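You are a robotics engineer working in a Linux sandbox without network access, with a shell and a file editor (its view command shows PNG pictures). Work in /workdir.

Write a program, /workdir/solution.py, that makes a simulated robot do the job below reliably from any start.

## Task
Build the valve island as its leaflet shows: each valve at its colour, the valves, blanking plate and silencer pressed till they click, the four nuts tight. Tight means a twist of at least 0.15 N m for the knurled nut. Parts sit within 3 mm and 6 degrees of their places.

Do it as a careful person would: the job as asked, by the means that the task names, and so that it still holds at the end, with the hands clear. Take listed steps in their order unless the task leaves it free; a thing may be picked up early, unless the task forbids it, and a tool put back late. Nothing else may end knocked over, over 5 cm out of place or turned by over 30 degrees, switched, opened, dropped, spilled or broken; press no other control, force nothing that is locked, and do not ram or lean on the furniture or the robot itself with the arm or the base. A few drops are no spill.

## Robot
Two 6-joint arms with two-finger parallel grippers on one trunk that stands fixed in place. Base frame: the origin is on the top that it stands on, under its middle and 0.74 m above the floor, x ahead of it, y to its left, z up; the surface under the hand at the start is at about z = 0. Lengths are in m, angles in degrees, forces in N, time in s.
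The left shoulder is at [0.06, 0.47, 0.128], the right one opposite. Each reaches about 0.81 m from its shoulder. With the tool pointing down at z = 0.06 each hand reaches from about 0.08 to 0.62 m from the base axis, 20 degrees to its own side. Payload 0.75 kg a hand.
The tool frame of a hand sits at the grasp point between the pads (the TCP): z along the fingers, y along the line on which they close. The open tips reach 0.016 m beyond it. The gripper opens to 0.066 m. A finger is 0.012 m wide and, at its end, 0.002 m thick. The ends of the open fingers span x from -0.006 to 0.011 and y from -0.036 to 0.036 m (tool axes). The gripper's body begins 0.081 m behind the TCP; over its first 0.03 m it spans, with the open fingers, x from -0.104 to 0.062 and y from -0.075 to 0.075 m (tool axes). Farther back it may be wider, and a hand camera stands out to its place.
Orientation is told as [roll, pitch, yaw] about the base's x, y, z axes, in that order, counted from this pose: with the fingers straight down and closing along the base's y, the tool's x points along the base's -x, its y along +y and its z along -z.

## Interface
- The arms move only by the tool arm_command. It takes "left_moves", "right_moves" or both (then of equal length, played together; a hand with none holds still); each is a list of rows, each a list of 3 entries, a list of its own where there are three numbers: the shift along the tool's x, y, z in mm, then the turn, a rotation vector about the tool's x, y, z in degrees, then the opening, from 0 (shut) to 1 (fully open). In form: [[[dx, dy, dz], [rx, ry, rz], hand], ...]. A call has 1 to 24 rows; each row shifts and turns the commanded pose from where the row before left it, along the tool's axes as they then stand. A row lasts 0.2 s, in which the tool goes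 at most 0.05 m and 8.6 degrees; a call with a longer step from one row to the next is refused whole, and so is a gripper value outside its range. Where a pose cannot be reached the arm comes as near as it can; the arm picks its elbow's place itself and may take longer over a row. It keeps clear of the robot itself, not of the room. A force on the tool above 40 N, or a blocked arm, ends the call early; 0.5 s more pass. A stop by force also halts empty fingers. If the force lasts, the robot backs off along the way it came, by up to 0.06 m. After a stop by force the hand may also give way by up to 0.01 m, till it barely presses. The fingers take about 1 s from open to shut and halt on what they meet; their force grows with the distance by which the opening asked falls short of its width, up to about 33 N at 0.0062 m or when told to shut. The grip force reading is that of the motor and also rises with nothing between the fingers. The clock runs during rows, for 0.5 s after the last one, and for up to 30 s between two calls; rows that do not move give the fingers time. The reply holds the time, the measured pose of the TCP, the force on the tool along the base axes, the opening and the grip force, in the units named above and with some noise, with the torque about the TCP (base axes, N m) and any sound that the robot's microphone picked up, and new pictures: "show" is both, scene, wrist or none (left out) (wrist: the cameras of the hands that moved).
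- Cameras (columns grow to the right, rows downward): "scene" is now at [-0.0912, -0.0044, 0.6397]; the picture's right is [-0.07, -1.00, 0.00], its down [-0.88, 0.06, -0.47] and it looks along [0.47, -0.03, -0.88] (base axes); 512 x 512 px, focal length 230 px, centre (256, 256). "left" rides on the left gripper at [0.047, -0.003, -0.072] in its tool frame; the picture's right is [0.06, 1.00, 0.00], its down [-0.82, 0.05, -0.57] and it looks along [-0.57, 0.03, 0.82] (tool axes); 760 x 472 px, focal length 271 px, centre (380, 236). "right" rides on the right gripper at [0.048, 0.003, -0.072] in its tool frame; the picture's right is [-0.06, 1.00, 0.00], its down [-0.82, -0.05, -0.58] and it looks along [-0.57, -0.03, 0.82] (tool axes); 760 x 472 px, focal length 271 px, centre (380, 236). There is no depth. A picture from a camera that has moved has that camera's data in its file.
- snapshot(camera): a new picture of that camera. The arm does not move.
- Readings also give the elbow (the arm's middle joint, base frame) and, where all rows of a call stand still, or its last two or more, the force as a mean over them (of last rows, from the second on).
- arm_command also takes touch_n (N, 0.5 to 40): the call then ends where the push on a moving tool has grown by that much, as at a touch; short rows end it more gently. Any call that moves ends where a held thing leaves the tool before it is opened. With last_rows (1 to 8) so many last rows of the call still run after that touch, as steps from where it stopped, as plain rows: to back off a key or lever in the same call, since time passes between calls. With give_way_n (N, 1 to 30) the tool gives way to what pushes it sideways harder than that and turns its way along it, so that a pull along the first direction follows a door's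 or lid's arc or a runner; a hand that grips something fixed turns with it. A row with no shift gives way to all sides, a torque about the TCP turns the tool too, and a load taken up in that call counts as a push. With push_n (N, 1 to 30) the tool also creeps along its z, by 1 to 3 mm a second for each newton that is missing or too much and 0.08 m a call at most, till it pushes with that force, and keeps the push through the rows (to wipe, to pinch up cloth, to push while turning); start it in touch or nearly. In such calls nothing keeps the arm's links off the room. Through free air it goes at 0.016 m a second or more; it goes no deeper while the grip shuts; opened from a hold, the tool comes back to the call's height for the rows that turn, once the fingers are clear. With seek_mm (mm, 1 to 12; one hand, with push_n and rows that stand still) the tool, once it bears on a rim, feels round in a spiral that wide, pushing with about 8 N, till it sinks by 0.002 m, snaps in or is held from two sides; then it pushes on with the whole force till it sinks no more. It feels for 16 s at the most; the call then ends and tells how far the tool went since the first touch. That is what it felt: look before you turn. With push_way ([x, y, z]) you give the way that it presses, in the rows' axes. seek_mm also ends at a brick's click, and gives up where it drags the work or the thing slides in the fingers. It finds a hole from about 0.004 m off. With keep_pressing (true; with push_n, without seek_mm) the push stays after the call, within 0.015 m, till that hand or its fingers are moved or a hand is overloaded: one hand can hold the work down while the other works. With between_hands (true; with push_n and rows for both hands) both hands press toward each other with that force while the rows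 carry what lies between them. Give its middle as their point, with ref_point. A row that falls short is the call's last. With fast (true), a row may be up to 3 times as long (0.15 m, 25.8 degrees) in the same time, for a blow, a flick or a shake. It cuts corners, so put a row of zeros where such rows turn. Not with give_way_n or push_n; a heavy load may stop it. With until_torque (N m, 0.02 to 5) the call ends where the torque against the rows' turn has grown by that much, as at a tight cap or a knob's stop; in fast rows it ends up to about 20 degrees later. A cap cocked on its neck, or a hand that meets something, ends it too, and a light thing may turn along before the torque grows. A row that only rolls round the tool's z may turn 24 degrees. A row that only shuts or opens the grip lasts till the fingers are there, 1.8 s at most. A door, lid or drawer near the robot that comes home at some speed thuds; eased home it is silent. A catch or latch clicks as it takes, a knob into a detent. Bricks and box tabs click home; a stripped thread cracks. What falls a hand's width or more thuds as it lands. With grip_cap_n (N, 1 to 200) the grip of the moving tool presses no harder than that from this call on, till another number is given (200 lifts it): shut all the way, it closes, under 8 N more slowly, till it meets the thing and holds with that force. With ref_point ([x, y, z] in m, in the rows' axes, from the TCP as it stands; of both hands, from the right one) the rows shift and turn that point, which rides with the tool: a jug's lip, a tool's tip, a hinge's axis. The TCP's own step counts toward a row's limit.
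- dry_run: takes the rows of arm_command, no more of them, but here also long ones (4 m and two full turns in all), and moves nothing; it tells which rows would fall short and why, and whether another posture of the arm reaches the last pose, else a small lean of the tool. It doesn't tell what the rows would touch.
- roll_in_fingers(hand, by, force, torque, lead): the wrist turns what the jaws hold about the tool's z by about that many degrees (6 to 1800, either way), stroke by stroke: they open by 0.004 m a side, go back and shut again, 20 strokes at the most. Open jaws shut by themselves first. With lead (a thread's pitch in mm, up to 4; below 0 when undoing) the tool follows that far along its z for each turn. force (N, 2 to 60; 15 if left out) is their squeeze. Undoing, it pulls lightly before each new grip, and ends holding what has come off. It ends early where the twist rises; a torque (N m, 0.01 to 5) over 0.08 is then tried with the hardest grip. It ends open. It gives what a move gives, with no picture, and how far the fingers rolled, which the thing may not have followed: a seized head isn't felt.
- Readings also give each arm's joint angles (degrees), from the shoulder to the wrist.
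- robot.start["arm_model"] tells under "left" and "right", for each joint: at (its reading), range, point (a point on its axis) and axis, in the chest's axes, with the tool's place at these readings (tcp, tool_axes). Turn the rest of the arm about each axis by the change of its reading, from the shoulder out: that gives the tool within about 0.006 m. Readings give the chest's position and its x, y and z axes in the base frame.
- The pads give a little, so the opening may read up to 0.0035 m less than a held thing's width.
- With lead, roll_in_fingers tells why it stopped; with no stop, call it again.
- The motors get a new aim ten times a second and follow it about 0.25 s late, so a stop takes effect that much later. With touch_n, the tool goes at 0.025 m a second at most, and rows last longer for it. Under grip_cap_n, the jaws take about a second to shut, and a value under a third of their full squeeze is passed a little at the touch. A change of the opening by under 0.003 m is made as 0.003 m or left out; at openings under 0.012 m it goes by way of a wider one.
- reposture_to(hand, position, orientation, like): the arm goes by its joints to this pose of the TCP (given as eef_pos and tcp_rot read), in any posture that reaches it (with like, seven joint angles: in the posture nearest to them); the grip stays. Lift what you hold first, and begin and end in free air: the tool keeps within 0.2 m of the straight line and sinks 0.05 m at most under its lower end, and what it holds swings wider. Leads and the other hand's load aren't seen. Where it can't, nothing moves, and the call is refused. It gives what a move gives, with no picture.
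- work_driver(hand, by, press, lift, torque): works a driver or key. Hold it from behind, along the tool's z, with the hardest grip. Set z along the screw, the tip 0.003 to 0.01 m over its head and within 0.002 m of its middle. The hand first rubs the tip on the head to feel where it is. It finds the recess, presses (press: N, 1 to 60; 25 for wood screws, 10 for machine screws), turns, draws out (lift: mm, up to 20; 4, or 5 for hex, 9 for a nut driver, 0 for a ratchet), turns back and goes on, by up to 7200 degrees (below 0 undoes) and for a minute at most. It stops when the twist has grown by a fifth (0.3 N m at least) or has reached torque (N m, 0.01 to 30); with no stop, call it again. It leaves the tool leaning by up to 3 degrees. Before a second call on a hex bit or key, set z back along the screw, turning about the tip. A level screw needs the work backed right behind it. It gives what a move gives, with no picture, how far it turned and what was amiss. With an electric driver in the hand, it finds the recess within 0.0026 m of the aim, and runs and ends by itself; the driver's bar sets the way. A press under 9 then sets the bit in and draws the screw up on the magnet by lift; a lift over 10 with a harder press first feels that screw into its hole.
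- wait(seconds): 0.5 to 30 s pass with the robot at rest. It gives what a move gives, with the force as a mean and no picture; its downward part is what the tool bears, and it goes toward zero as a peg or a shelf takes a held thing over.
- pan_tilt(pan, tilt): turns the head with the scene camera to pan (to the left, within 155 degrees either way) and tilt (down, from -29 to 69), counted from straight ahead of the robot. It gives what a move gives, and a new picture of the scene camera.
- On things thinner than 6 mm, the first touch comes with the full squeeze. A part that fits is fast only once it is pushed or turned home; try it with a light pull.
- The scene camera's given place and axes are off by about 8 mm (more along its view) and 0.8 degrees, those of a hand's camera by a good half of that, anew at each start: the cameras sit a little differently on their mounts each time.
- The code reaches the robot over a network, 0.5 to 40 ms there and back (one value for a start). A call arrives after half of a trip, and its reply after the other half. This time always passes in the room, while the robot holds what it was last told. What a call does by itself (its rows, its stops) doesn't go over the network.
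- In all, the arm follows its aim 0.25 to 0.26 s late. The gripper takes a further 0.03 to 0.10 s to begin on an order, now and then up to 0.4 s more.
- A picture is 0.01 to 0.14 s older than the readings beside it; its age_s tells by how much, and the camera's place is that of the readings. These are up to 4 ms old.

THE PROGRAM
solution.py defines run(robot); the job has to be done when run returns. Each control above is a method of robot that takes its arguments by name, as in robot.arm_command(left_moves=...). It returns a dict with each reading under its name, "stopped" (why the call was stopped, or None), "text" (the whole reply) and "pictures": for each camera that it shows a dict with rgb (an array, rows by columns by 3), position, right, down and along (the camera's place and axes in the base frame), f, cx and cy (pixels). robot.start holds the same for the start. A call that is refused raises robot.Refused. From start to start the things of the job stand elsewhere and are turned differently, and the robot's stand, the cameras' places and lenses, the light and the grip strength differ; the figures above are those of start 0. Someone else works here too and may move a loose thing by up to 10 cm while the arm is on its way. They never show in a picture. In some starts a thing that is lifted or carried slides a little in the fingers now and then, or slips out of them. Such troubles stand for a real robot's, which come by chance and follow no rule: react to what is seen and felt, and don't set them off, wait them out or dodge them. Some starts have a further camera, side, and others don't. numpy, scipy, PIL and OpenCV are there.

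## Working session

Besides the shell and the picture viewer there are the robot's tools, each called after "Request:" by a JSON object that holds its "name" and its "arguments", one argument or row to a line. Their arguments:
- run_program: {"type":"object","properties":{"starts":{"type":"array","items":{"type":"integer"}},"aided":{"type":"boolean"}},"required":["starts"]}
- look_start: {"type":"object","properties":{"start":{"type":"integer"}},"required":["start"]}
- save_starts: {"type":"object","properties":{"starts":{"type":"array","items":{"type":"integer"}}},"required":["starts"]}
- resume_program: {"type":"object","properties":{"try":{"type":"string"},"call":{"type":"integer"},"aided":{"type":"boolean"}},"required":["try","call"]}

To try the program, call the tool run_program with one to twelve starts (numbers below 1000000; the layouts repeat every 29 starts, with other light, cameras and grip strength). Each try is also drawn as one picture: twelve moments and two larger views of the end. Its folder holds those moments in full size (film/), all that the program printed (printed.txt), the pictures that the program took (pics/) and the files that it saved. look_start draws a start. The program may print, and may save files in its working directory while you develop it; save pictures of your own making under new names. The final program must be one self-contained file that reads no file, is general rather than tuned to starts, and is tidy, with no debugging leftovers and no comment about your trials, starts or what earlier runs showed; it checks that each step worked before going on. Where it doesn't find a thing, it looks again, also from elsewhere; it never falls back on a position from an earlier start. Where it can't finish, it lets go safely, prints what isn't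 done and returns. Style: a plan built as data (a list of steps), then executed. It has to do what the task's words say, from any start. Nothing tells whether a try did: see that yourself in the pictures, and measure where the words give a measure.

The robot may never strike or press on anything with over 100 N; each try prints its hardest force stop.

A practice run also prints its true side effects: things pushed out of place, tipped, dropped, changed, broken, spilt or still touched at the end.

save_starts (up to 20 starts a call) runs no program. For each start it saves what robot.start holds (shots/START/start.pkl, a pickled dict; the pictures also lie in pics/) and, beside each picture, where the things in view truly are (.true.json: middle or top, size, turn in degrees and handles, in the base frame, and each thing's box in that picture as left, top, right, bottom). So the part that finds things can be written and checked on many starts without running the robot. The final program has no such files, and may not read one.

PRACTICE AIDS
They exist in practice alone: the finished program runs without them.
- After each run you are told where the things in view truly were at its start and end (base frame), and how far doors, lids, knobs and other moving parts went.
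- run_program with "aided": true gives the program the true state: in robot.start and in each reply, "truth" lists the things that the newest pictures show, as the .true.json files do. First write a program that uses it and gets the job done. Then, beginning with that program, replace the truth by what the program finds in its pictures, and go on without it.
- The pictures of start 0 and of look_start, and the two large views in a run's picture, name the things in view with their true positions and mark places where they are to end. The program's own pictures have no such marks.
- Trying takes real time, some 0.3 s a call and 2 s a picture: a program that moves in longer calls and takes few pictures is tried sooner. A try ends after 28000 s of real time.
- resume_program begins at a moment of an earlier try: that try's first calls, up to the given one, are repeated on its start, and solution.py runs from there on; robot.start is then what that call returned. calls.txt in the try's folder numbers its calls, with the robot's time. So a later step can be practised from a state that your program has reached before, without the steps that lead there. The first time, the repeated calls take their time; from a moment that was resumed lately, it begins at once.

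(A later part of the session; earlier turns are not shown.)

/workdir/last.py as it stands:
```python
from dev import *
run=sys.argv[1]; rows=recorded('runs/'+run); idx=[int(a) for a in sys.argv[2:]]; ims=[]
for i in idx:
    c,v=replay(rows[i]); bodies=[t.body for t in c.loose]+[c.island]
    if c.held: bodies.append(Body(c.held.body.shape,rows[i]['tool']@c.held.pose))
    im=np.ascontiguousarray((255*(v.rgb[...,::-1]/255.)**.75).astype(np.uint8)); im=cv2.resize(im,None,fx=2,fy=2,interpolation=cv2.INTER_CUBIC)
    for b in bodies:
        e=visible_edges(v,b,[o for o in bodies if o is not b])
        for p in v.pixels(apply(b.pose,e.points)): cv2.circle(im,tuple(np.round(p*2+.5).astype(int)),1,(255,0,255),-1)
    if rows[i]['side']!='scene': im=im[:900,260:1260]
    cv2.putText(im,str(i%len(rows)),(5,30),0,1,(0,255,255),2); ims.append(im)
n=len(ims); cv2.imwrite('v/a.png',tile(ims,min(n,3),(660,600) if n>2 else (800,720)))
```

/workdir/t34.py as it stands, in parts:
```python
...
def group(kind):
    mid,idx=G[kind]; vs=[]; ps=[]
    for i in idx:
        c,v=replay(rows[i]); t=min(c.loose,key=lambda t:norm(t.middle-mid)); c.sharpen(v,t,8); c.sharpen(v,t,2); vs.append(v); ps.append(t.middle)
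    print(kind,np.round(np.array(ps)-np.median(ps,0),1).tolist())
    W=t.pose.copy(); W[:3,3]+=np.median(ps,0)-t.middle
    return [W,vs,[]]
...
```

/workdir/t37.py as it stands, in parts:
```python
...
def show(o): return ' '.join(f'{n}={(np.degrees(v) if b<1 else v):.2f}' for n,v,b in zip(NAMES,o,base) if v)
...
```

Request:
{"name": "run_program", "arguments": {
  "starts": [1,3,4,5,6,7]
}}

```text
start 1: the program ran to its end; ended at 2799 s after 1533 calls; force stops 5, the hardest at 47 N; side effects: none; picture: runs/039_start1/film.png
truly, at the start (base frame, m): valve manifold middle [0.185, -0.215, 0.025], turned 113.0 degrees; solenoid coil middle [0.356, -0.165, 0.014], turned -81.0 degrees; solenoid coil middle [0.468, -0.172, 0.014], turned -6.0 degrees; solenoid coil middle [0.377, -0.32, 0.014], turned -164.0 degrees; solenoid coil middle [0.242, -0.457, 0.014], turned -10.0 degrees; red valve middle [0.318, 0.309, 0.036], turned -109.0 degrees; knurled nut middle [0.172, 0.134, 0.007], turned -73.0 degrees; green valve middle [0.341, 0.068, 0.015], turned -167.0 degrees; knurled nut middle [0.43, 0.117, 0.007], turned 94.0 degrees; yellow valve middle [0.189, 0.341, 0.015], turned 57.0 degrees; knurled nut middle [0.32, 0.147, 0.007], turned -75.0 degrees; blue valve middle [0.061, 0.145, 0.015], turned -21.0 degrees; knurled nut middle [0.447, 0.411, 0.007], turned 77.0 degrees; silencer middle [0.443, -0.411, 0.009], turned -79.0 degrees; blanking plate middle [0.432, -0.254, 0.01], turned -78.0 degrees; valve island leaflet middle [0.627, -0.054, 0.133], turned -92.0 degrees
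truly, at the end (base frame, m): valve manifold middle [0.185, -0.215, 0.025], turned 113.0 degrees; solenoid coil middle [0.206, -0.321, 0.08], turned 114.0 degrees; solenoid coil middle [0.148, -0.189, 0.08], turned 105.0 degrees; solenoid coil middle [0.168, -0.233, 0.08], turned 115.0 degrees; solenoid coil middle [0.187, -0.277, 0.08], turned 113.0 degrees; red valve middle [0.224, -0.313, 0.07], turned 113.0 degrees; knurled nut middle [0.211, -0.319, 0.101], turned -99.0 degrees; green valve middle [0.205, -0.269, 0.07], turned 113.0 degrees; knurled nut middle [0.069, -0.204, 0.007], turned -54.0 degrees; yellow valve middle [0.186, -0.225, 0.07], turned 113.0 degrees; knurled nut middle [0.106, -0.274, 0.011], turned 111.0 degrees; blue valve middle [0.167, -0.181, 0.07], turned 113.0 degrees; knurled nut middle [0.174, -0.23, 0.101], turned 170.0 degrees; silencer middle [0.121, -0.094, 0.063], turned -155.0 degrees; blanking plate middle [0.148, -0.137, 0.044], turned 113.0 degrees; silencer holder middle [0.38, -0.405, 0.009], turned -90.0 degrees
yellow valve: the yellow valve is no longer where it was
blue valve: the blue valve can't be made out in the fingers
blue coil: the manifold is no longer where it was
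blue coil: the manifold is no longer where it was
green nut: the manifold is no longer where it was
green nut: the manifold is no longer where it was
green nut: the manifold is no longer where it was
green nut: the manifold is no longer where it was
green nut: the manifold is no longer where it was
green nut: the manifold is no longer where it was
yellow nut: the manifold is no longer where it was
yellow nut: the fingers don't hold the nut as they should
yellow nut: the manifold is no longer where it was
yellow nut: no nut is in sight and in reach
yellow nut: no nut is in sight and in reach
yellow nut: no nut is in sight and in reach
blue nut: the nut turns without getting tight
blue nut: the nut turns without getting tight
blue nut: the manifold is no longer where it was
blue nut: the manifold is no longer where it was
blue nut: the manifold is no longer where it was
blue nut: the manifold is no longer where it was
Not done: green nut: not mounted
Not done: yellow nut: not mounted
Not done: blue nut: not mounted

start 3: the program ran to its end; ended at 4629 s after 1924 calls; force stops 2, the hardest at 44 N; side effects: none; picture: runs/039_start3/film.png
truly, at the start (base frame, m): valve manifold middle [0.238, -0.103, 0.025], turned -169.0 degrees; solenoid coil middle [0.306, -0.471, 0.014], turned 19.0 degrees; solenoid coil middle [0.385, -0.499, 0.014], turned 50.0 degrees; solenoid coil middle [0.191, -0.34, 0.014], turned -165.0 degrees; solenoid coil middle [0.447, -0.267, 0.014], turned -80.0 degrees; red valve middle [0.31, 0.271, 0.015], turned -123.0 degrees; knurled nut middle [0.418, 0.041, 0.007], turned 151.0 degrees; green valve middle [0.271, 0.08, 0.015], turned -32.0 degrees; knurled nut middle [0.266, 0.161, 0.007], turned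 119.0 degrees; yellow valve middle [0.185, 0.362, 0.015], turned 13.0 degrees; knurled nut middle [0.478, 0.146, 0.007], turned 3.0 degrees; blue valve middle [0.188, 0.183, 0.015], turned 13.0 degrees; knurled nut middle [0.439, 0.206, 0.007], turned -71.0 degrees; silencer middle [0.287, -0.262, 0.009], turned -54.0 degrees; blanking plate middle [0.319, -0.336, 0.01], turned -93.0 degrees; valve island leaflet middle [0.6, -0.148, 0.133], turned -86.0 degrees
truly, at the end (base frame, m): valve manifold middle [0.252, -0.144, 0.045], turned -160.0 degrees; solenoid coil middle [0.37, -0.16, 0.021], turned -160.0 degrees; solenoid coil middle [0.314, -0.231, 0.02], turned 133.0 degrees; solenoid coil middle [0.295, 0.025, 0.014], turned 0.0 degrees; solenoid coil middle [0.447, -0.267, 0.014], turned -80.0 degrees; red valve middle [0.366, -0.151, 0.042], turned -160.0 degrees; knurled nut middle [0.385, -0.181, 0.011], turned -163.0 degrees; green valve middle [0.321, -0.167, 0.042], turned -160.0 degrees; knurled nut middle [0.266, 0.161, 0.007], turned 119.0 degrees; yellow valve middle [0.285, -0.193, 0.03], turned 179.0 degrees; knurled nut middle [0.478, 0.146, 0.007], turned 3.0 degrees; blue valve middle [0.194, 0.024, 0.036], turned 80.0 degrees; knurled nut middle [0.439, 0.206, 0.007], turned -71.0 degrees; silencer middle [0.136, -0.226, 0.034], turned 20.0 degrees; blanking plate middle [0.177, -0.191, 0.042], turned -160.0 degrees; silencer holder middle [0.38, -0.405, 0.009], turned -90.0 degrees
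w valve: no yellow valve is in sight and in reach
yellow valve: no yellow valve is in sight and in reach
yellow valve: no yellow valve is in sight and in reach
yellow valve: no yellow valve is in sight and in reach
yellow valve: no yellow valve is in sight and in reach
blue valve: the manifold is no longer where it was
blue valve: the manifold is no longer where it was
blue valve: the manifold is no longer where it was
blue valve: the manifold is no longer where it was
blue valve: the manifold is no longer where it was
blue valve: the manifold is no longer where it was
blanking plate: the manifold is no longer where it was
blanking plate: the manifold is no longer where it was
blanking plate: no blanking plate is in sight and in reach
blanking plate: no blanking plate is in sight and in reach
blanking plate: no blanking plate is in sight and in reach
/workdir/island.py:436: RuntimeWarning: divide by zero encountered in divide
  share = colours[:, 1] / (colours[:, [0, 2]].mean(1) + 5)
blanking plate: no blanking plate is in sight and in reach
green coil: the part doesn't go onto its seat
green coil: the part doesn't go onto its seat
green coil: the part doesn't go onto its seat
green coil: the part doesn't go onto its seat
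green coil: the part doesn't go onto its seat
green coil: the part doesn't go onto its seat
clearing the hands: the manifold is not in sight
clearing the hands: the manifold is not in sight
clearing the hands: the manifold is not in sight
clearing the hands: the manifold is not in sight
clearing the hands: the manifold is not in sight
clearing the hands: the manifold is not in sight
red nut: the manifold is no longer where it was
red nut: the manifold is not in sight
red nut: the manifold is not in sight
red nut: the manifold is not in sight
red nut: the manifold is not in sight
red nut: the manifold is not in sight
clearing the hands: the manifold is not in sight
clearing the hands: the manifold is not in sight
clearing the hands: the manifold is not in sight
clearing the hands: the manifold is not in sight
clearing the hands: the manifold is not in sight
clearing the hands: the manifold is not in sight
Not done: yellow valve: not mounted
Not done: blue valve: not mounted
Not done: blanking plate: not mounted
Not done: green coil: not mounted
Not done: yellow coil: not mounted
Not done: blue coil: not mounted
Not done: red nut: not mounted
Not done: green nut: not mounted
Not done: yellow nut: not mounted
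Not done: blue nut: not mounted

start 4: the program ran to its end; ended at 2110 s after 1173 calls; force stops 1, the hardest at 40 N; side effects: none; picture: runs/039_start4/film.png
truly, at the start (base frame, m): valve manifold middle [0.317, -0.107, 0.025], turned 97.0 degrees; solenoid coil middle [0.422, -0.141, 0.014], turned -167.0 degrees; solenoid coil middle [0.438, -0.484, 0.014], turned 53.0 degrees; solenoid coil middle [0.191, -0.337, 0.014], turned -52.0 degrees; solenoid coil middle [0.25, -0.444, 0.014], turned -111.0 degrees; red valve middle [0.273, 0.262, 0.015], turned 26.0 degrees; knurled nut middle [0.245, 0.122, 0.007], turned 143.0 degrees; green valve middle [0.124, 0.081, 0.015], turned -44.0 degrees; knurled nut middle [0.235, 0.177, 0.007], turned 92.0 degrees; yellow valve middle [0.199, 0.366, 0.015], turned -54.0 degrees; knurled nut middle [0.374, 0.208, 0.007], turned 71.0 degrees; blue valve middle [0.158, 0.221, 0.015], turned -177.0 degrees; knurled nut middle [0.484, 0.379, 0.007], turned -106.0 degrees; silencer middle [0.435, -0.342, 0.009], turned -16.0 degrees; blanking plate middle [0.28, -0.336, 0.01], turned -11.0 degrees; valve island leaflet middle [0.622, -0.079, 0.133], turned -80.0 degrees
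truly, at the end (base frame, m): valve manifold middle [0.317, -0.107, 0.025], turned 97.0 degrees; solenoid coil middle [0.307, -0.214, 0.08], turned 96.0 degrees; solenoid coil middle [0.301, -0.166, 0.08], turned 96.0 degrees; solenoid coil middle [0.295, -0.119, 0.08], turned 98.0 degrees; solenoid coil middle [0.289, -0.072, 0.08], turned 97.0 degrees; red valve middle [0.327, -0.212, 0.07], turned 97.0 degrees; knurled nut middle [0.313, -0.213, 0.101], turned -100.0 degrees; green valve middle [0.321, -0.164, 0.07], turned 97.0 degrees; knurled nut middle [0.307, -0.166, 0.101], turned -176.0 degrees; yellow valve middle [0.315, -0.116, 0.07], turned 97.0 degrees; knurled nut middle [-0.042, -0.234, 0.012], turned -21.0 degrees; blue valve middle [0.309, -0.069, 0.07], turned 97.0 degrees; knurled nut middle [0.187, -0.083, 0.007], turned -14.0 degrees; silencer middle [0.289, 0.028, 0.064], turned -112.0 degrees; blanking plate middle [0.303, -0.021, 0.044], turned 97.0 degrees; silencer holder middle [0.38, -0.405, 0.009], turned -90.0 degrees
red valve: the red valve can't be made out in the fingers
green nut: the manifold is no longer where it was
green nut: the manifold is no longer where it was
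yellow nut: the manifold is no longer where it was
yellow nut: the manifold is no longer where it was
yellow nut: the right arm was stopped: stopped in row 7 (right hand): the held thing left the tool; the commanded pose is now the measured one
yellow nut: the manifold is no longer where it was
yellow nut: the right arm was stopped: stopped in row 7 (right hand): the held thing left the tool; the commanded pose is now the measured one
yellow nut: the manifold is no longer where it was
blue nut: the manifold is no longer where it was
blue nut: the manifold is no longer where it was
blue nut: the manifold is no longer where it was
blue nut: the manifold is no longer where it was
blue nut: the manifold is no longer where it was
blue nut: the manifold is no longer where it was
Not done: silencer: no click was heard
Not done: yellow nut: not mounted
Not done: blue nut: not mounted

start 5: the program ran to its end; ended at 1920 s after 1025 calls; force stops 1, the hardest at 40 N; side effects: none; picture: runs/039_start5/film.png
truly, at the start (base frame, m): valve manifold middle [0.299, -0.015, 0.025], turned -137.0 degrees; solenoid coil middle [0.316, -0.243, 0.014], turned -173.0 degrees; solenoid coil middle [0.275, -0.322, 0.014], turned 83.0 degrees; solenoid coil middle [0.091, -0.237, 0.014], turned -39.0 degrees; solenoid coil middle [0.218, -0.267, 0.014], turned 169.0 degrees; red valve middle [0.199, 0.374, 0.015], turned -48.0 degrees; knurled nut middle [0.425, 0.181, 0.007], turned 154.0 degrees; green valve middle [0.164, 0.238, 0.015], turned 89.0 degrees; knurled nut middle [0.473, 0.261, 0.007], turned 153.0 degrees; yellow valve middle [0.33, 0.415, 0.015], turned 136.0 degrees; knurled nut middle [0.565, 0.34, 0.007], turned 45.0 degrees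; blue valve middle [0.293, 0.212, 0.015], turned 17.0 degrees; knurled nut middle [0.432, 0.46, 0.007], turned -140.0 degrees; silencer middle [0.275, -0.426, 0.009], turned 118.0 degrees; blanking plate middle [0.42, -0.198, 0.01], turned 114.0 degrees; valve island leaflet middle [0.628, 0.005, 0.133], turned -83.0 degrees
truly, at the end (base frame, m): valve manifold middle [0.298, -0.013, 0.025], turned -137.0 degrees; solenoid coil middle [0.32, -0.024, 0.08], turned -136.0 degrees; solenoid coil middle [0.285, -0.057, 0.08], turned -137.0 degrees; solenoid coil middle [0.39, 0.042, 0.08], turned -137.0 degrees; solenoid coil middle [0.355, 0.01, 0.08], turned -135.0 degrees; red valve middle [0.376, 0.057, 0.07], turned -137.0 degrees; knurled nut middle [0.281, -0.052, 0.101], turned 20.0 degrees; green valve middle [0.341, 0.024, 0.07], turned -137.0 degrees; knurled nut middle [0.386, 0.047, 0.101], turned 14.0 degrees; yellow valve middle [0.307, -0.009, 0.07], turned -137.0 degrees; knurled nut middle [0.316, -0.019, 0.101], turned -70.0 degrees; blue valve middle [0.272, -0.042, 0.07], turned -137.0 degrees; knurled nut middle [0.351, 0.014, 0.101], turned 108.0 degrees; silencer middle [0.206, -0.115, 0.063], turned -47.0 degrees; blanking plate middle [0.237, -0.075, 0.044], turned -137.0 degrees; silencer holder middle [0.38, -0.305, 0.009], turned -90.0 degrees
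green valve: the part doesn't go onto its seat
yellow valve: the part doesn't go onto its seat
blue valve: the part doesn't go onto its seat

start 6: the program ran to its end; ended at 4026 s after 1981 calls; force stops 0; side effects: none; picture: runs/039_start6/film.png
truly, at the start (base frame, m): valve manifold middle [0.374, 0.029, 0.025], turned -96.0 degrees; solenoid coil middle [0.211, -0.034, 0.014], turned -95.0 degrees; solenoid coil middle [0.131, -0.158, 0.014], turned -66.0 degrees; solenoid coil middle [0.158, -0.3, 0.014], turned 180.0 degrees; solenoid coil middle [0.464, -0.312, 0.014], turned -156.0 degrees; red valve middle [0.289, 0.348, 0.036], turned -90.0 degrees; knurled nut middle [0.514, 0.213, 0.007], turned -92.0 degrees; green valve middle [0.197, 0.083, 0.015], turned -78.0 degrees; knurled nut middle [0.233, 0.291, 0.007], turned -4.0 degrees; yellow valve middle [0.242, 0.438, 0.015], turned 2.0 degrees; knurled nut middle [0.452, 0.413, 0.007], turned -75.0 degrees; blue valve middle [0.137, 0.294, 0.015], turned -65.0 degrees; knurled nut middle [0.421, 0.517, 0.007], turned 134.0 degrees; silencer middle [0.23, -0.334, 0.009], turned -84.0 degrees; blanking plate middle [0.209, -0.199, 0.01], turned -132.0 degrees; silencer holder middle [0.38, -0.305, 0.009], turned -90.0 degrees
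truly, at the end (base frame, m): valve manifold middle [0.374, 0.029, 0.025], turned -96.0 degrees; solenoid coil middle [0.408, 0.131, 0.08], turned -95.0 degrees; solenoid coil middle [0.402, 0.083, 0.081], turned -97.0 degrees; solenoid coil middle [0.393, -0.011, 0.08], turned -96.0 degrees; solenoid coil middle [0.398, 0.035, 0.081], turned -97.0 degrees; red valve middle [0.388, 0.133, 0.07], turned -96.0 degrees; knurled nut middle [0.387, -0.011, 0.106], turned -145.0 degrees; green valve middle [0.383, 0.085, 0.071], turned -96.0 degrees; knurled nut middle [0.392, 0.037, 0.102], turned -73.0 degrees; yellow valve middle [0.378, 0.038, 0.071], turned -95.0 degrees; knurled nut middle [0.402, 0.132, 0.101], turned -154.0 degrees; blue valve middle [0.374, -0.01, 0.07], turned -96.0 degrees; knurled nut middle [0.397, 0.084, 0.102], turned 46.0 degrees; silencer middle [0.372, -0.108, 0.063], turned 39.0 degrees; blanking plate middle [0.369, -0.058, 0.044], turned -96.0 degrees; silencer holder middle [0.38, -0.305, 0.009], turned -90.0 degrees
green valve: the part can't be taken there as it lies in the fingers
blue valve: the blue valve can't be made out in the fingers
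silencer: the fingers don't hold the silencer as they should
silencer: the fingers don't hold the silencer as they should
silencer: the silencer can't be made out in the fingers
silencer: the fingers don't hold the silencer as they should
silencer: the silencer can't be made out in the fingers
yellow nut: the fingers don't hold the nut as they should
yellow nut: the part doesn't go onto its seat
yellow nut: the part doesn't go onto its seat
yellow nut: the part doesn't go onto its seat
yellow nut: the part doesn't go onto its seat
yellow nut: the part doesn't go onto its seat
blue nut: the fingers don't hold the nut as they should
blue nut: no nut is in sight and in reach
blue nut: no nut is in sight and in reach
blue nut: no nut is in sight and in reach
blue nut: no nut is in sight and in reach
blue nut: no nut is in sight and in reach
Not done: green valve: no click was heard
Not done: yellow valve: no click was heard
Not done: yellow nut: not mounted
Not done: blue nut: not mounted

start 7: the program ran to its end; ended at 2485 s after 1207 calls; force stops 0; side effects: none; picture: runs/039_start7/film.png
truly, at the start (base frame, m): valve manifold middle [0.3, -0.118, 0.025], turned -86.0 degrees; solenoid coil middle [0.162, -0.151, 0.014], turned -62.0 degrees; solenoid coil middle [0.417, -0.137, 0.014], turned 5.0 degrees; solenoid coil middle [0.205, -0.461, 0.014], turned 37.0 degrees; solenoid coil middle [0.426, -0.505, 0.014], turned 90.0 degrees; red valve middle [0.363, 0.307, 0.015], turned -94.0 degrees; knurled nut middle [0.45, 0.219, 0.007], turned 160.0 degrees; green valve middle [0.137, 0.093, 0.015], turned -51.0 degrees; knurled nut middle [0.377, 0.191, 0.007], turned -112.0 degrees; yellow valve middle [0.096, 0.189, 0.015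], turned 50.0 degrees; blue valve middle [0.291, 0.162, 0.015], turned 124.0 degrees; knurled nut middle [0.367, 0.465, 0.007], turned -67.0 degrees; silencer middle [0.32, -0.415, 0.009], turned -121.0 degrees; blanking plate middle [0.202, -0.33, 0.01], turned 83.0 degrees; valve island leaflet middle [0.587, -0.127, 0.133], turned -79.0 degrees; silencer holder middle [0.38, -0.405, 0.009], turned -90.0 degrees
truly, at the end (base frame, m): valve manifold middle [0.3, -0.118, 0.025], turned -86.0 degrees; solenoid coil middle [0.315, -0.011, 0.08], turned -85.0 degrees; solenoid coil middle [0.318, -0.059, 0.08], turned -86.0 degrees; solenoid coil middle [0.205, -0.461, 0.014], turned 37.0 degrees; solenoid coil middle [0.323, -0.106, 0.08], turned -86.0 degrees; red valve middle [0.295, -0.012, 0.07], turned -86.0 degrees; knurled nut middle [0.316, -0.107, 0.101], turned 92.0 degrees; green valve middle [0.299, -0.06, 0.07], turned -86.0 degrees; knurled nut middle [0.313, -0.059, 0.101], turned 180.0 degrees; yellow valve middle [0.302, -0.108, 0.07], turned -86.0 degrees; knurled nut middle [0.484, 0.317, 0.007], turned -112.0 degrees; blue valve middle [0.306, -0.156, 0.07], turned -86.0 degrees; knurled nut middle [0.309, -0.011, 0.101], turned -133.0 degrees; silencer middle [0.321, -0.253, 0.063], turned -6.0 degrees; blanking plate middle [0.309, -0.204, 0.044], turned -86.0 degrees; silencer holder middle [0.38, -0.405, 0.009], turned -90.0 degrees
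silencer: the part doesn't sit in its place
silencer: no silencer is in sight and in reach
silencer: no silencer is in sight and in reach
silencer: no silencer is in sight and in reach
silencer: no silencer is in sight and in reach
silencer: no silencer is in sight and in reach
blue coil: the fingers don't hold the coil as they should
blue coil: the fingers don't hold the coil as they should
blue coil: the fingers don't hold the coil as they should
blue coil: the fingers don't hold the coil as they should
blue coil: the fingers don't hold the coil as they should
blue coil: the fingers don't hold the coil as they should
Not done: silencer: not mounted
Not done: blue coil: not mounted
Not done: blue nut: not mounted
```

```bash
cd /workdir; sed -i 's/grep -v "#view\\|  miss\\|slid?"/grep -v "  miss\\|slid?\\|^gauge"/' show.sh; cat > show.sh <<'E'
# usage: show.sh RUN [from pattern] [lines]
python3 - "$@" <<'P'
import sys,re
run=sys.argv[1]; pat=sys.argv[2] if len(sys.argv)>2 else ''; n=int(sys.argv[3]) if len(sys.argv)>3 else 10**6
out=[]; view=''; on=not pat
for l in open(f'/workdir/runs/{run}/out.txt'):
    l=l.rstrip()
    if l.startswith('#view'): view='#'+l.split()[1]+' '; continue
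    if pat and pat in l: on=True
    if not on or re.match(r'\s+miss|gauge|   push',l): continue
    l=re.sub(r'np.float\d+','',l); l=re.sub(r' +',' ',l).replace('time_s: ','').replace('; the commanded pose is now the measured one','').replace(' (the readings are from after the stop)','')
    l=re.sub(r'(-?\d+\.\d\d*)(?=[ \],])',lambda m:m.group(1),l).replace('[ ','[').replace(' ]',']')
    l=re.sub(r'\[([-\d. ]+)\]',lambda m:'['+' '.join(('%.1f'%float(x)).replace('-0.0','0').replace('.0','') for x in m.group(1).split())+']',l)
    if re.match(r' (held|island|slid|rel)',l) and out and re.match(r'#',out[-1]) and not view: out[-1]+=l; continue
    if l.startswith(' stroke') and out and out[-1].startswith(' strokes'): out[-1]+=' '+'/'.join(l.split()[1:3]); continue
    if l.startswith(' stroke'): l=' strokes '+'/'.join(l.split()[1:3])
    out.append((view+l.strip() if view else l)[:230]); view=''
print('\n'.join(out[:n]))
P
E
sh show.sh 039_start3 misses 75
```

```text
#20 misses [3.3 1 1.3 1.6 1.3 1.6 2.8 1.1 5.3 1.4 0.8 2.6 1.3 1.9 1.8 1.7 1 5.5 2.3 2.2] [(array([0.27, 0.03, -0.24, 0.81, 1.6 , -0.97]), array([47.3, -4.8, -77.6])), (array([0.91, 0.13, -0.25, -1.01, -1.24, -5.1]), array([44.4, 1
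#21 MARK ready 129.8
STEP red valve
#22 identify [305 270 0] red valve [308 272 15] [1 8.7] 0.65
move red valve [308 272 15] left 18.1 9 lean 45 [170 50 0]
#24 near 0.55 [-0.8 -0.4 -0.4 0 0.5 -0.1]
#25 gripped 0.61 169 [-0.3 0.7 -3.6 0.8 0.5 -0.6]
#26 slid? 0.76 0.77 [0.2 0 0.4 -0.2 0.5 0.1] held 0.76 298 [0.2 0 0.4 -0.1 0.4 0]
move red valve [171 50 36] right 0.0 30 lean 0 None
#28 near 0.72 [0.6 -0.4 0.3 -0.1 -0.1 0.7]
#29 gripped 0.67 128 [-1 0 -0.6 0.2 0.4 0.5]
#30 held 0.86 213 [0 -0.1 0 -0.2 0 0] island 0.81 167 [-0.6 -0.5 0.9 -0.4 0 -0.2] rel [0.3 -0.1 19.2 0.2 -0.1 0.1]
#31 held 0.83 205 [0 0 0 0 0 0] island 0.74 98 [0.1 0 1.1 -0.3 0 -0.2] rel [0.1 0.2 -0.4 0 -0.2 0.3]
 lowered [-0.4 -0.8 -0.2 -0.2 0.1 0.2]
 ! 197.2 | heard: snap ([342.0, -81.4, 66.3], [-8.2, -10.7, 32.5], 29.4)
 pressed [-0.8 -2.2 -2.9 -1.4 1.1 0.2]
#32 island 0.79 221 [0.4 0.7 0.5 0.9 -0.3 0.5]
 sits 0.58 67 [0.1 0.4 -0.4 -0.9 0 -0.9]
MARK red_valve 202.8
STEP green valve
#33 identify [270 81 0] green valve [270 81 15] [1 8.7] 0.82
move green valve [270 81 15] left 21.0 9 lean 29 [270 50 0]
#35 near 0.73 [-0.2 -0.1 -0.6 0.1 -0.1 -0.1]
#36 gripped 0.89 51 [0.2 0.4 0.3 0.1 0.1 0]
#37 slid? 0.78 0.76 [-14.8 0 -7.8 0 20 0] held 0.78 58 [0.4 0.1 0.1 0.2 -0.2 0]
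move green valve [269 49 36] left 3.9 30 lean 15 None
#38 identify [269 49 0] green valve [269 64 36] [1 8] 0.72
 identify [296 86 0] red valve [298 77 36] [0 0.1] 0.1
#39 near 0.77 [0.4 0.1 -0.2 0.3 0.1 -0.2]
#40 gripped 0.74 146 [0.3 0 0.3 0.1 -0.2 -0.3]
#41 held 0.83 252 [-0.1 0.1 -0.1 0 0 0.1] island 0.87 260 [0.4 -0.2 0.3 -0.6 -0.1 -0.2] rel [1 -0.5 26.6 1.1 0.2 0.2]
#42 held 0.89 271 [0 0 0 0 -0.1 -0.1] island 0.8 207 [-0.2 0.1 0.1 -0.7 -0.1 0.1] rel [0.3 -0.5 -0.1 -0.2 -0.1 -0.2]
 lowered [-0.5 0.4 1.2 0.5 0 -0.2]
 ! 269.2 | heard: snap ([295.6, -94.7, 63.3], [-8.0, 20.6, 29.1], 29.4)
 pressed [0 4.5 -3.1 2.5 0.2 -0.2]
#43 island 0.83 357 [-0.2 0.5 1.3 -0.4 0 0]
 sits 0.75 117 [-0.2 0 -0.2 0.4 0.1 0.2]
MARK green_valve 274.9
STEP yellow valve
#44 identify [178 359 0] yellow valve [181 363 15] [1 8.8] 0.81
move yellow valve [181 363 15] left 24.9 60 lean 1 [273 98 15]
#46 near 0.76 [0.1 0.1 -0.4 0 -0.2 0]
#47 gripped 0.71 236 [0.2 0 0.4 0.2 -0.1 -0.2]
#48 held 0.83 342 [0 0 0 -0.1 -0.2 0]
move yellow valve [245 75 15] right 19.9 9 lean 60 None
#50 near 0.7 [0.4 0.3 1.8 -0.4 0.1 0]
#51 gripped 0.7 30 [-0.1 -5.5 -4.3 -5.5 -0.1 0.2]
#52 slid? 0.71 0.71 [-1.8 0.1 0.7 0.1 1.4 -0.5] held 0.71 60 [0.1 -0.1 0.4 0 -0.1 -0.1] island 0.75 163 [-0.1 -1.3 0.6 -0.4 -0.1 -0.2] rel [2.7 2.6 16.2 0.3 -0.3 0.3]
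#53 slid? 0.75 0.4 [-21 0.8 -6.1 0.2 24.9 2.3] held 0.75 64 [0 0 0.1 0 0 -0.1] island 0.7 146 [0 0.1 0.6 -0.1 -0.1 0.1] rel [-0.3 0.5 0.3 -0.3 0.1 -0.2]
 lowered [-2.4 -2.2 4.6 -1.1 0.3 -0.6]
 lowered [-3.6 -5.2 1.8 -1.7 0.8 -0.6]
 pressed [-24.9 -6 -9.9 -4 3.5 -1.9]
#54 island 0.69 286 [0 0.2 0.3 -0.2 0 0]
 sits 0.29 7 [0.3 -1.1 0.1 -0.1 0.3 -0.1]
TROUBLE yellow valve the part doesn't sit in its place
#57 identify [264 162 0] nut [264 163 7] [1 7.4] 0.78
#58 identify [416 44 0] nut [417 44 7] [1 6.9] 0.88
#60 identify [185 183 0] blue valve [187 184 15] [1 8.5] 0.67
#63 identify [434 208 0] nut [437 209 7] [1 6.8] 0.86
#64 identify [250 -28 0] green valve [221 -44 30] [0 -0.1] 0.11
 identify [200 -42 0] green valve [220 -44 30] [0 -0.1] 0.12
#65 identify [58 34 0] green valve [18 -11 23] [0 7.4] 0.29
#66 identify [473 148 0] nut [477 149 7] [1 6.7] 0.92
 identify [598 64 0] silencer [607 60 9] [0 7.3] 0.33
#67 identify [289 -260 0] silencer [289 -259 9] [1 7.8] 0.71
#74 identify [450 -263 0] coil [449 -264 14] [1 7.2] 0.59
#76 identify [196 -339 0] coil [196 -340 14] [1 8.1] 0.78
#78 identify [385 -401 0] holder [385 -403 9] [1 8.8] 0.79
#83 identify [391 -496 0] coil [392 -497 14] [1 7.9] 0.71
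#84 TROUBLE yellow valve no yellow valve is in sight and in reach
#87 identify [64 26 0] blanking plate [53 9 15] [0 6.3] 0.32
#88 identify [414 44 0] nut [417 45 7] [1 7.3] 0.98
#89 identify [314 -20 0] green valve [303 -36 30] [0 0.1] 0.26
 identify [68 4 0] blanking plate [49 2 15] [0 6.7] 0.32
#90 identify [262 162 0] nut [265 163 7] [1 7.2] 0.86
```

View /workdir/runs/039_start3/film.png

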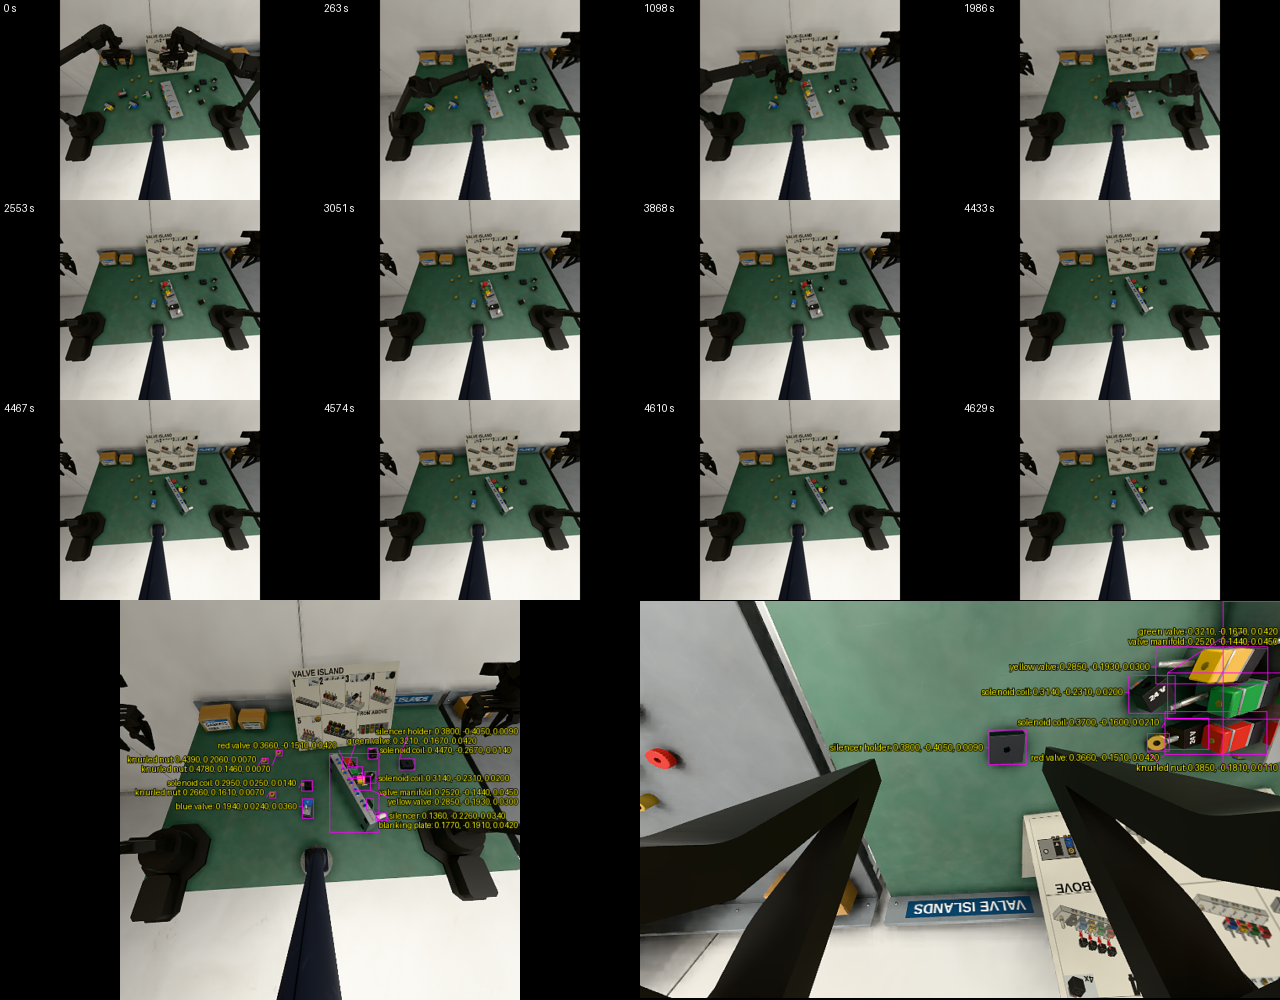

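```bash
cd /workdir && sh show.sh 039_start1 misses | grep -v "^ identify\|near\|held.*\]$" | grep -B7 "TROUBLE\|stopped" | head -120 | cut -c1-200
```

```text
#33 identify [341 67 0] green valve [342 70 15] [1 8.5] 0.56
move green valve [342 70 15] left 24.1 60 lean 30 [295 50 0]
#34 identify [320 146 0] nut [320 149 7] [1 6.9] 0.89
#36 gripped 0.75 201 [-0.2 -0.7 -0.1 -0.1 0.3 0]
move green valve [295 50 36] right 4.2 30 lean 15 None
#40 gripped 0.68 147 [-1 0 0 -0.1 0.3 -0.1]
 lowered [-0.3 -0.4 1.6 -0.1 0.2 -0.4]
 ! 268.5 | heard: snap | stopped in row 4 (right hand): the force on the tool passed its limit at 47 N ([205.0, -268.1, 63.3], [0.8, -2.5, 1.4], 29.3)
 pressed [0.3 -1.3 -1.1 -0.9 -0.2 -1.1]
#43 island 0.73 262 [0.2 0 -0.4 -0.3 0 -0.1]
 sits 0.68 118 [-0.3 -0.3 0.2 -0.4 0.5 -0.5]
MARK green_valve 274.1
STEP yellow valve
#44 identify [188 340 0] yellow valve [188 343 15] [1 8.6] 0.65
move yellow valve [188 343 15] left 25.2 60 lean 0 [214 260 15]
TROUBLE yellow valve the yellow valve is no longer where it was
#48 identify [278 360 0] yellow valve [277 363 15] [1 8.6] 0.65
move yellow valve [277 363 15] left 22.7 9 lean 30 [245 75 0]
#51 gripped 0.66 189 [0.9 -0.7 -2.5 0.2 -1 -0.4]
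move yellow valve [244 74 36] right 4.2 30 lean 15 None
#55 gripped 0.79 168 [-0.9 0 0.5 0.2 0.3 -0.4]
 lowered [-0.1 -0.6 1.1 0.1 0.1 -0.1]
 ! 377.1 | heard: snap | stopped in row 5 (right hand): the force on the tool passed its limit at 41 N ([186.5, -223.8, 63.4], [-0.6, -2.5, -5.3], 29.3)
--
MARK yellow_valve 383.1
STEP blue valve
#59 identify [63 145 0] blue valve [60 146 15] [1 8.7] 0.81
move blue valve [60 146 15] left 27.5 60 lean 60 None
#62 gripped 0.58 56 [0 6.4 1.1 7.7 0.2 0.1]
 lowered [-3.6 0.9 16.2 0.5 1.9 -0.2]
 lowered [-0.3 -0.3 15.2 0.1 0.7 0.2]
 ! 485.3 | the left tool went since the first touch: [-0.0009, -0.0053, -0.0072] | stopped in row 5 (left hand): it sank and bears again, or is held from two sides ([166.7, -181.7, 68.7], [-0.7, 8.0, 
 felt [-9.2 4.4 7.7 0.7 3.9 -0.2]
TROUBLE blue valve the blue valve can't be made out in the fingers
--
 sits 0.72 28 [-0.1 0.5 0.1 0.1 0 1.6]
MARK blue_valve 566.9
STEP silencer
#78 identify [441 -407 0] silencer [444 -408 9] [1 7.5] 0.65
move silencer [444 -408 9] right 12.4 18 lean 45 None
#81 gripped 0.58 63 [0.1 -0.2 -0.5 0.1 0.1 0]
 lowered [0.2 -2.4 0.2 -0.6 0 0.2]
 ! 606.9 | heard: snap | stopped in row 6 (right hand): the force on the tool passed its limit at 43 N ([115.7, -95.2, 79.0], [-0.4, -2.4, -1.1], 15.6)
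--
MARK silencer 612.8
STEP blanking plate
#85 identify [430 -252 0] blanking plate [433 -252 11] [1 8.5] 0.88
move blanking plate [433 -252 11] right 12.0 60 lean 0 None
#86 identify [524 -246 0] yellow valve [548 -202 23] [1 8.5] 0.56
#88 gripped 0.77 135 [0.2 -0.3 -0.6 -0.1 0.4 -0.1]
 lowered [0.2 -0.5 0.2 0 0.1 0]
 ! 658.9 | heard: snap | stopped in row 5 (right hand): the force on the tool passed its limit at 45 N ([148.7, -134.4, 53.9], [0.7, 1.3, -1.9], 59.7)
--
 lowered [-0.5 -0.1 0.5 0 0.1 -0.1]
#114 island 0.68 349 [-0.1 -0.1 -0.4 0.3 0.1 0]
 sits 0.51 23 [-0.5 -0.1 0.1 -0.1 -0.1 1.1]
MARK yellow_coil 795.1
STEP blue coil
move coil [469 -169 14] right 0.7 28 lean 0 None
#117 gripped 0.66 103 [0.1 0 -0.4 0.1 -0.2 -0.1]
TROUBLE blue coil the manifold is no longer where it was
#120 identify [75 -227 0] coil [74 -228 14] [1 7.9] 0.79
move coil [74 -228 14] right 0.7 28 lean 0 None
#123 gripped 0.57 89 [1.3 0 -0.4 0.1 0.3 0.2]
TROUBLE blue coil the manifold is no longer where it was
--
MARK red_nut 1143.0
STEP green nut
#144 identify [320 146 0] nut [320 149 7] [1 7] 0.97
move nut [320 149 7] left 2.3 23 lean 0 [295 50 0]
#147 gripped 0.85 77 [0 0 -0.1 -0.2 0 0]
move nut [297 49 7] right 0.0 23 lean 0 None
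#151 gripped 0.88 83 [-1.1 -0.7 -0.1 -0.1 0 0]
TROUBLE green nut the manifold is no longer where it was
#155 identify [428 116 0] nut [430 120 7] [1 7] 0.98
move nut [430 120 7] left 2.5 23 lean 0 [345 25 0]
#158 gripped 0.83 77 [0.1 0.1 0 -0.2 0.1 0]
move nut [344 25 7] right 0.0 23 lean 0 None
#162 gripped 0.85 78 [0.9 -0.3 -0.1 -0.1 -0.1 0]
TROUBLE green nut the manifold is no longer where it was
#165 identify [70 -294 0] nut [69 -295 7] [1 6.6] 0.85
move nut [69 -295 7] right 0.0 23 lean 0 None
#168 gripped 0.65 60 [1 0 -0.8 0.2 -0.1 0]
TROUBLE green nut the manifold is no longer where it was
#172 identify [292 -202 0] nut [295 -204 7] [1 6.8] 0.89
move nut [295 -204 7] right 0.0 23 lean 0 None
#175 gripped 0.57 52 [0.5 0.2 -0.7 0.2 0 0]
TROUBLE green nut the manifold is no longer where it was
#178 identify [446 408 0] nut [447 413 7] [1 7] 0.96
move nut [447 413 7] left 4.3 23 lean 0 [295 50 0]
#181 gripped 0.91 84 [-0.5 0.1 -0.1 -0.1 0.1 0]
move nut [296 50 7] right 0.0 23 lean 0 None
#185 gripped 0.86 81 [0.1 -1.1 -0.1 -0.1 0 0]
TROUBLE green nut the manifold is no longer where it was
--
#196 identify [38 8 0] blanking plate [36 -8 15] [0 7.7] 0.4
#197 identify [78 -286 0] nut [57 -273 11] [1 7.5] 0.84
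move nut [57 -273 11] right 13.3 23 lean 45 [70 -275 0]
#200 gripped 0.75 65 [-0.8 0.2 0.8 0 0.2 0]
move nut [69 -275 7] right 0.0 23 lean 0 None
#202 identify [110 -272 0] nut [84 -304 7] [1 6.7] 0.83
#204 gripped 0.85 77 [0.1 0.1 0.1 -0.2 0 0]
TROUBLE green nut the manifold is no longer where it was
#206 MARK green_nut 1704.4
STEP yellow nut
#207 identify [70 -226 0] nut [70 -225 7] [1 6.9] 0.96
move nut [70 -225 7] right 0.0 23 lean 0 None
#210 gripped 0.92 86 [1.5 0.3 0.1 -0.2 0 0]
TROUBLE yellow nut the manifold is no longer where it was
#213 identify [274 -150 0] nut [274 -150 7] [1 7] 0.92
#214 identify [84 -304 0] nut [86 -305 7] [1 6.8] 0.85
move nut [86 -305 7] right 0.0 23 lean 0 None
#217 gripped 0.68 62 [-0.2 0.1 -0.6 -0.1 0.1 0]
 lowered [-0.4 -0.6 -1.2 0 -0.3 -0.1]
 strokes 0.82/-0.03 1.68/0.03 2.54/-0.0 3.4/0.01 4.25/-0.02 5.11/-0.0
 ! 1886.1 | stopped in row 8 (right hand): the force on the tool passed its limit at 40 N ([156.9, -232.0, 110.0], [-4.8, -3.2, -2.2], 31.6)
TROUBLE yellow nut the fingers don't hold the nut as they should
#221 identify [274 -150 0] nut [275 -149 7] [1 7.1] 0.99
move nut [275 -149 7] right 0.0 23 lean 0 None
#224 gripped 0.83 75 [-0.1 -0.2 0.1 -0.1 0 0]
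```

```bash
cd /workdir && sh show.sh 039_start1 misses | grep -B1 "TROUBLE.*manifold" | grep "island" | head -12 | cut -c1-200; sh show.sh 039_start4 misses | grep -B1 "TROUBLE.*manifold" | grep "island" | head -12 | cut -c1-200
```

```text
#118 held 0.81 166 [0 0 0 0 0 0] island 0.46 221 [0.5 5.3 -1 3.4 -0.5 -0.1]
#124 held 0.91 173 [0 -0.1 0 -0.2 -0.1 0] island 0.5 246 [0.2 4.8 -0.8 3 -0.4 0]
#153 held 0.99 103 [0 0.1 0 0.2 0 0] island 0.4 185 [0.1 -0.8 -0.5 0.1 0.1 0.4]
#163 held 0.99 99 [0 0 0.2 -0.1 0 0] island 0.45 246 [0.1 0.1 -0.3 2.2 0 -0.1]
#170 held 0.96 109 [0 0.1 0.2 0.2 0 0] island 0.47 230 [-0.3 1.2 -0.2 1.6 -0.1 -0.3]
#176 held 0.85 95 [0 0.1 0.2 0.2 0 0] island 0.47 263 [-0.3 1.7 -0.3 2 0 -0.3]
#187 held 0.96 99 [0 0.1 0.2 0.2 0 0] island 0.46 222 [-0.6 0.8 -0.3 1.6 0 -0.1]
#205 held 1.0 101 [0 0 0.1 -0.1 0 0] island 0.45 239 [-0.2 1.4 -0.4 2.3 0 -0.2]
#211 held 0.98 102 [0 0.1 0.1 0.1 0 0] island 0.47 244 [0.1 3.3 -1 3.4 -0.2 0.3]
#225 held 0.96 98 [0 0 0.1 -0.2 0 0] island 0.49 280 [-0.2 4.7 -0.7 2.9 0.2 -0.2]
#248 held 0.93 104 [0 0.1 0.2 -0.2 0 0] island 0.47 250 [-0.3 4.9 -0.7 2.9 0.2 -0.1]
#254 held 0.88 98 [0 0.1 0.2 0.1 0 0] island 0.47 251 [-0.4 4.7 -0.8 2.9 0.4 -0.1]
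#144 held 0.96 100 [0 0.2 0.4 0 0.1 0] island 0.47 271 [0.6 3.1 -0.4 2.3 -0.1 -0.4]
#150 held 0.95 98 [0 0.1 0.3 -0.1 0 0] island 0.49 276 [0.3 3.6 -0.6 2.7 0.1 -0.3]
#168 held 0.93 90 [0 0.1 0.1 0 0 0] island 0.44 220 [0 -3.2 0.1 -0.6 0 0]
#174 held 0.9 90 [0 0.2 0.3 -0.2 0 0] island 0.48 258 [0 1.2 -0.7 3.4 0 0]
#189 held 0.93 91 [0 0.1 0.4 -0.2 0 0] island 0.49 264 [0.2 1.4 -1 3.6 -0.1 0]
#200 held 0.91 95 [0 0.1 0.3 -0.1 0 0] island 0.47 255 [-0.1 1.1 -0.5 3.4 -0.1 0]
#206 held 0.94 96 [0 0.1 0.3 -0.1 0 0] island 0.49 263 [-0.1 1.1 -0.7 3.5 0 -0.1]
#213 held 0.93 96 [0 0.5 0 0.2 0 0] island 0.23 122 [0.3 0.6 -0.6 0 -0.2 -0.1]
#219 held 0.95 98 [0 0.2 0.4 -0.1 0.1 0] island 0.39 207 [0.3 -0.8 -0.3 2.3 -0.1 0]
#225 held 0.96 100 [0 0.1 0.3 0 0.1 0] island 0.49 256 [0.1 0.2 -0.4 3.5 0 0]
#231 held 0.96 98 [0 0.1 0.3 -0.1 0 0] island 0.38 207 [0.1 -2.2 -0.3 0.4 -0.1 0]
#238 held 0.93 93 [0 0.1 0.1 0.1 0 0] island 0.23 118 [0 -0.2 -0.2 -0.3 -0.2 -0.4]
```

```bash
cd /workdir && python last.py 039_start1 118 153 163 211 && cp v/a.png v/b.png && python last.py 039_start4 144 168 213 238 && python -c "
import cv2,numpy as np
a=cv2.imread('v/b.png');b=cv2.imread('v/a.png')
cv2.imwrite('v/a.png',np.vstack([a[:600],b[:600]]))"
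```

```text
(no output)
```

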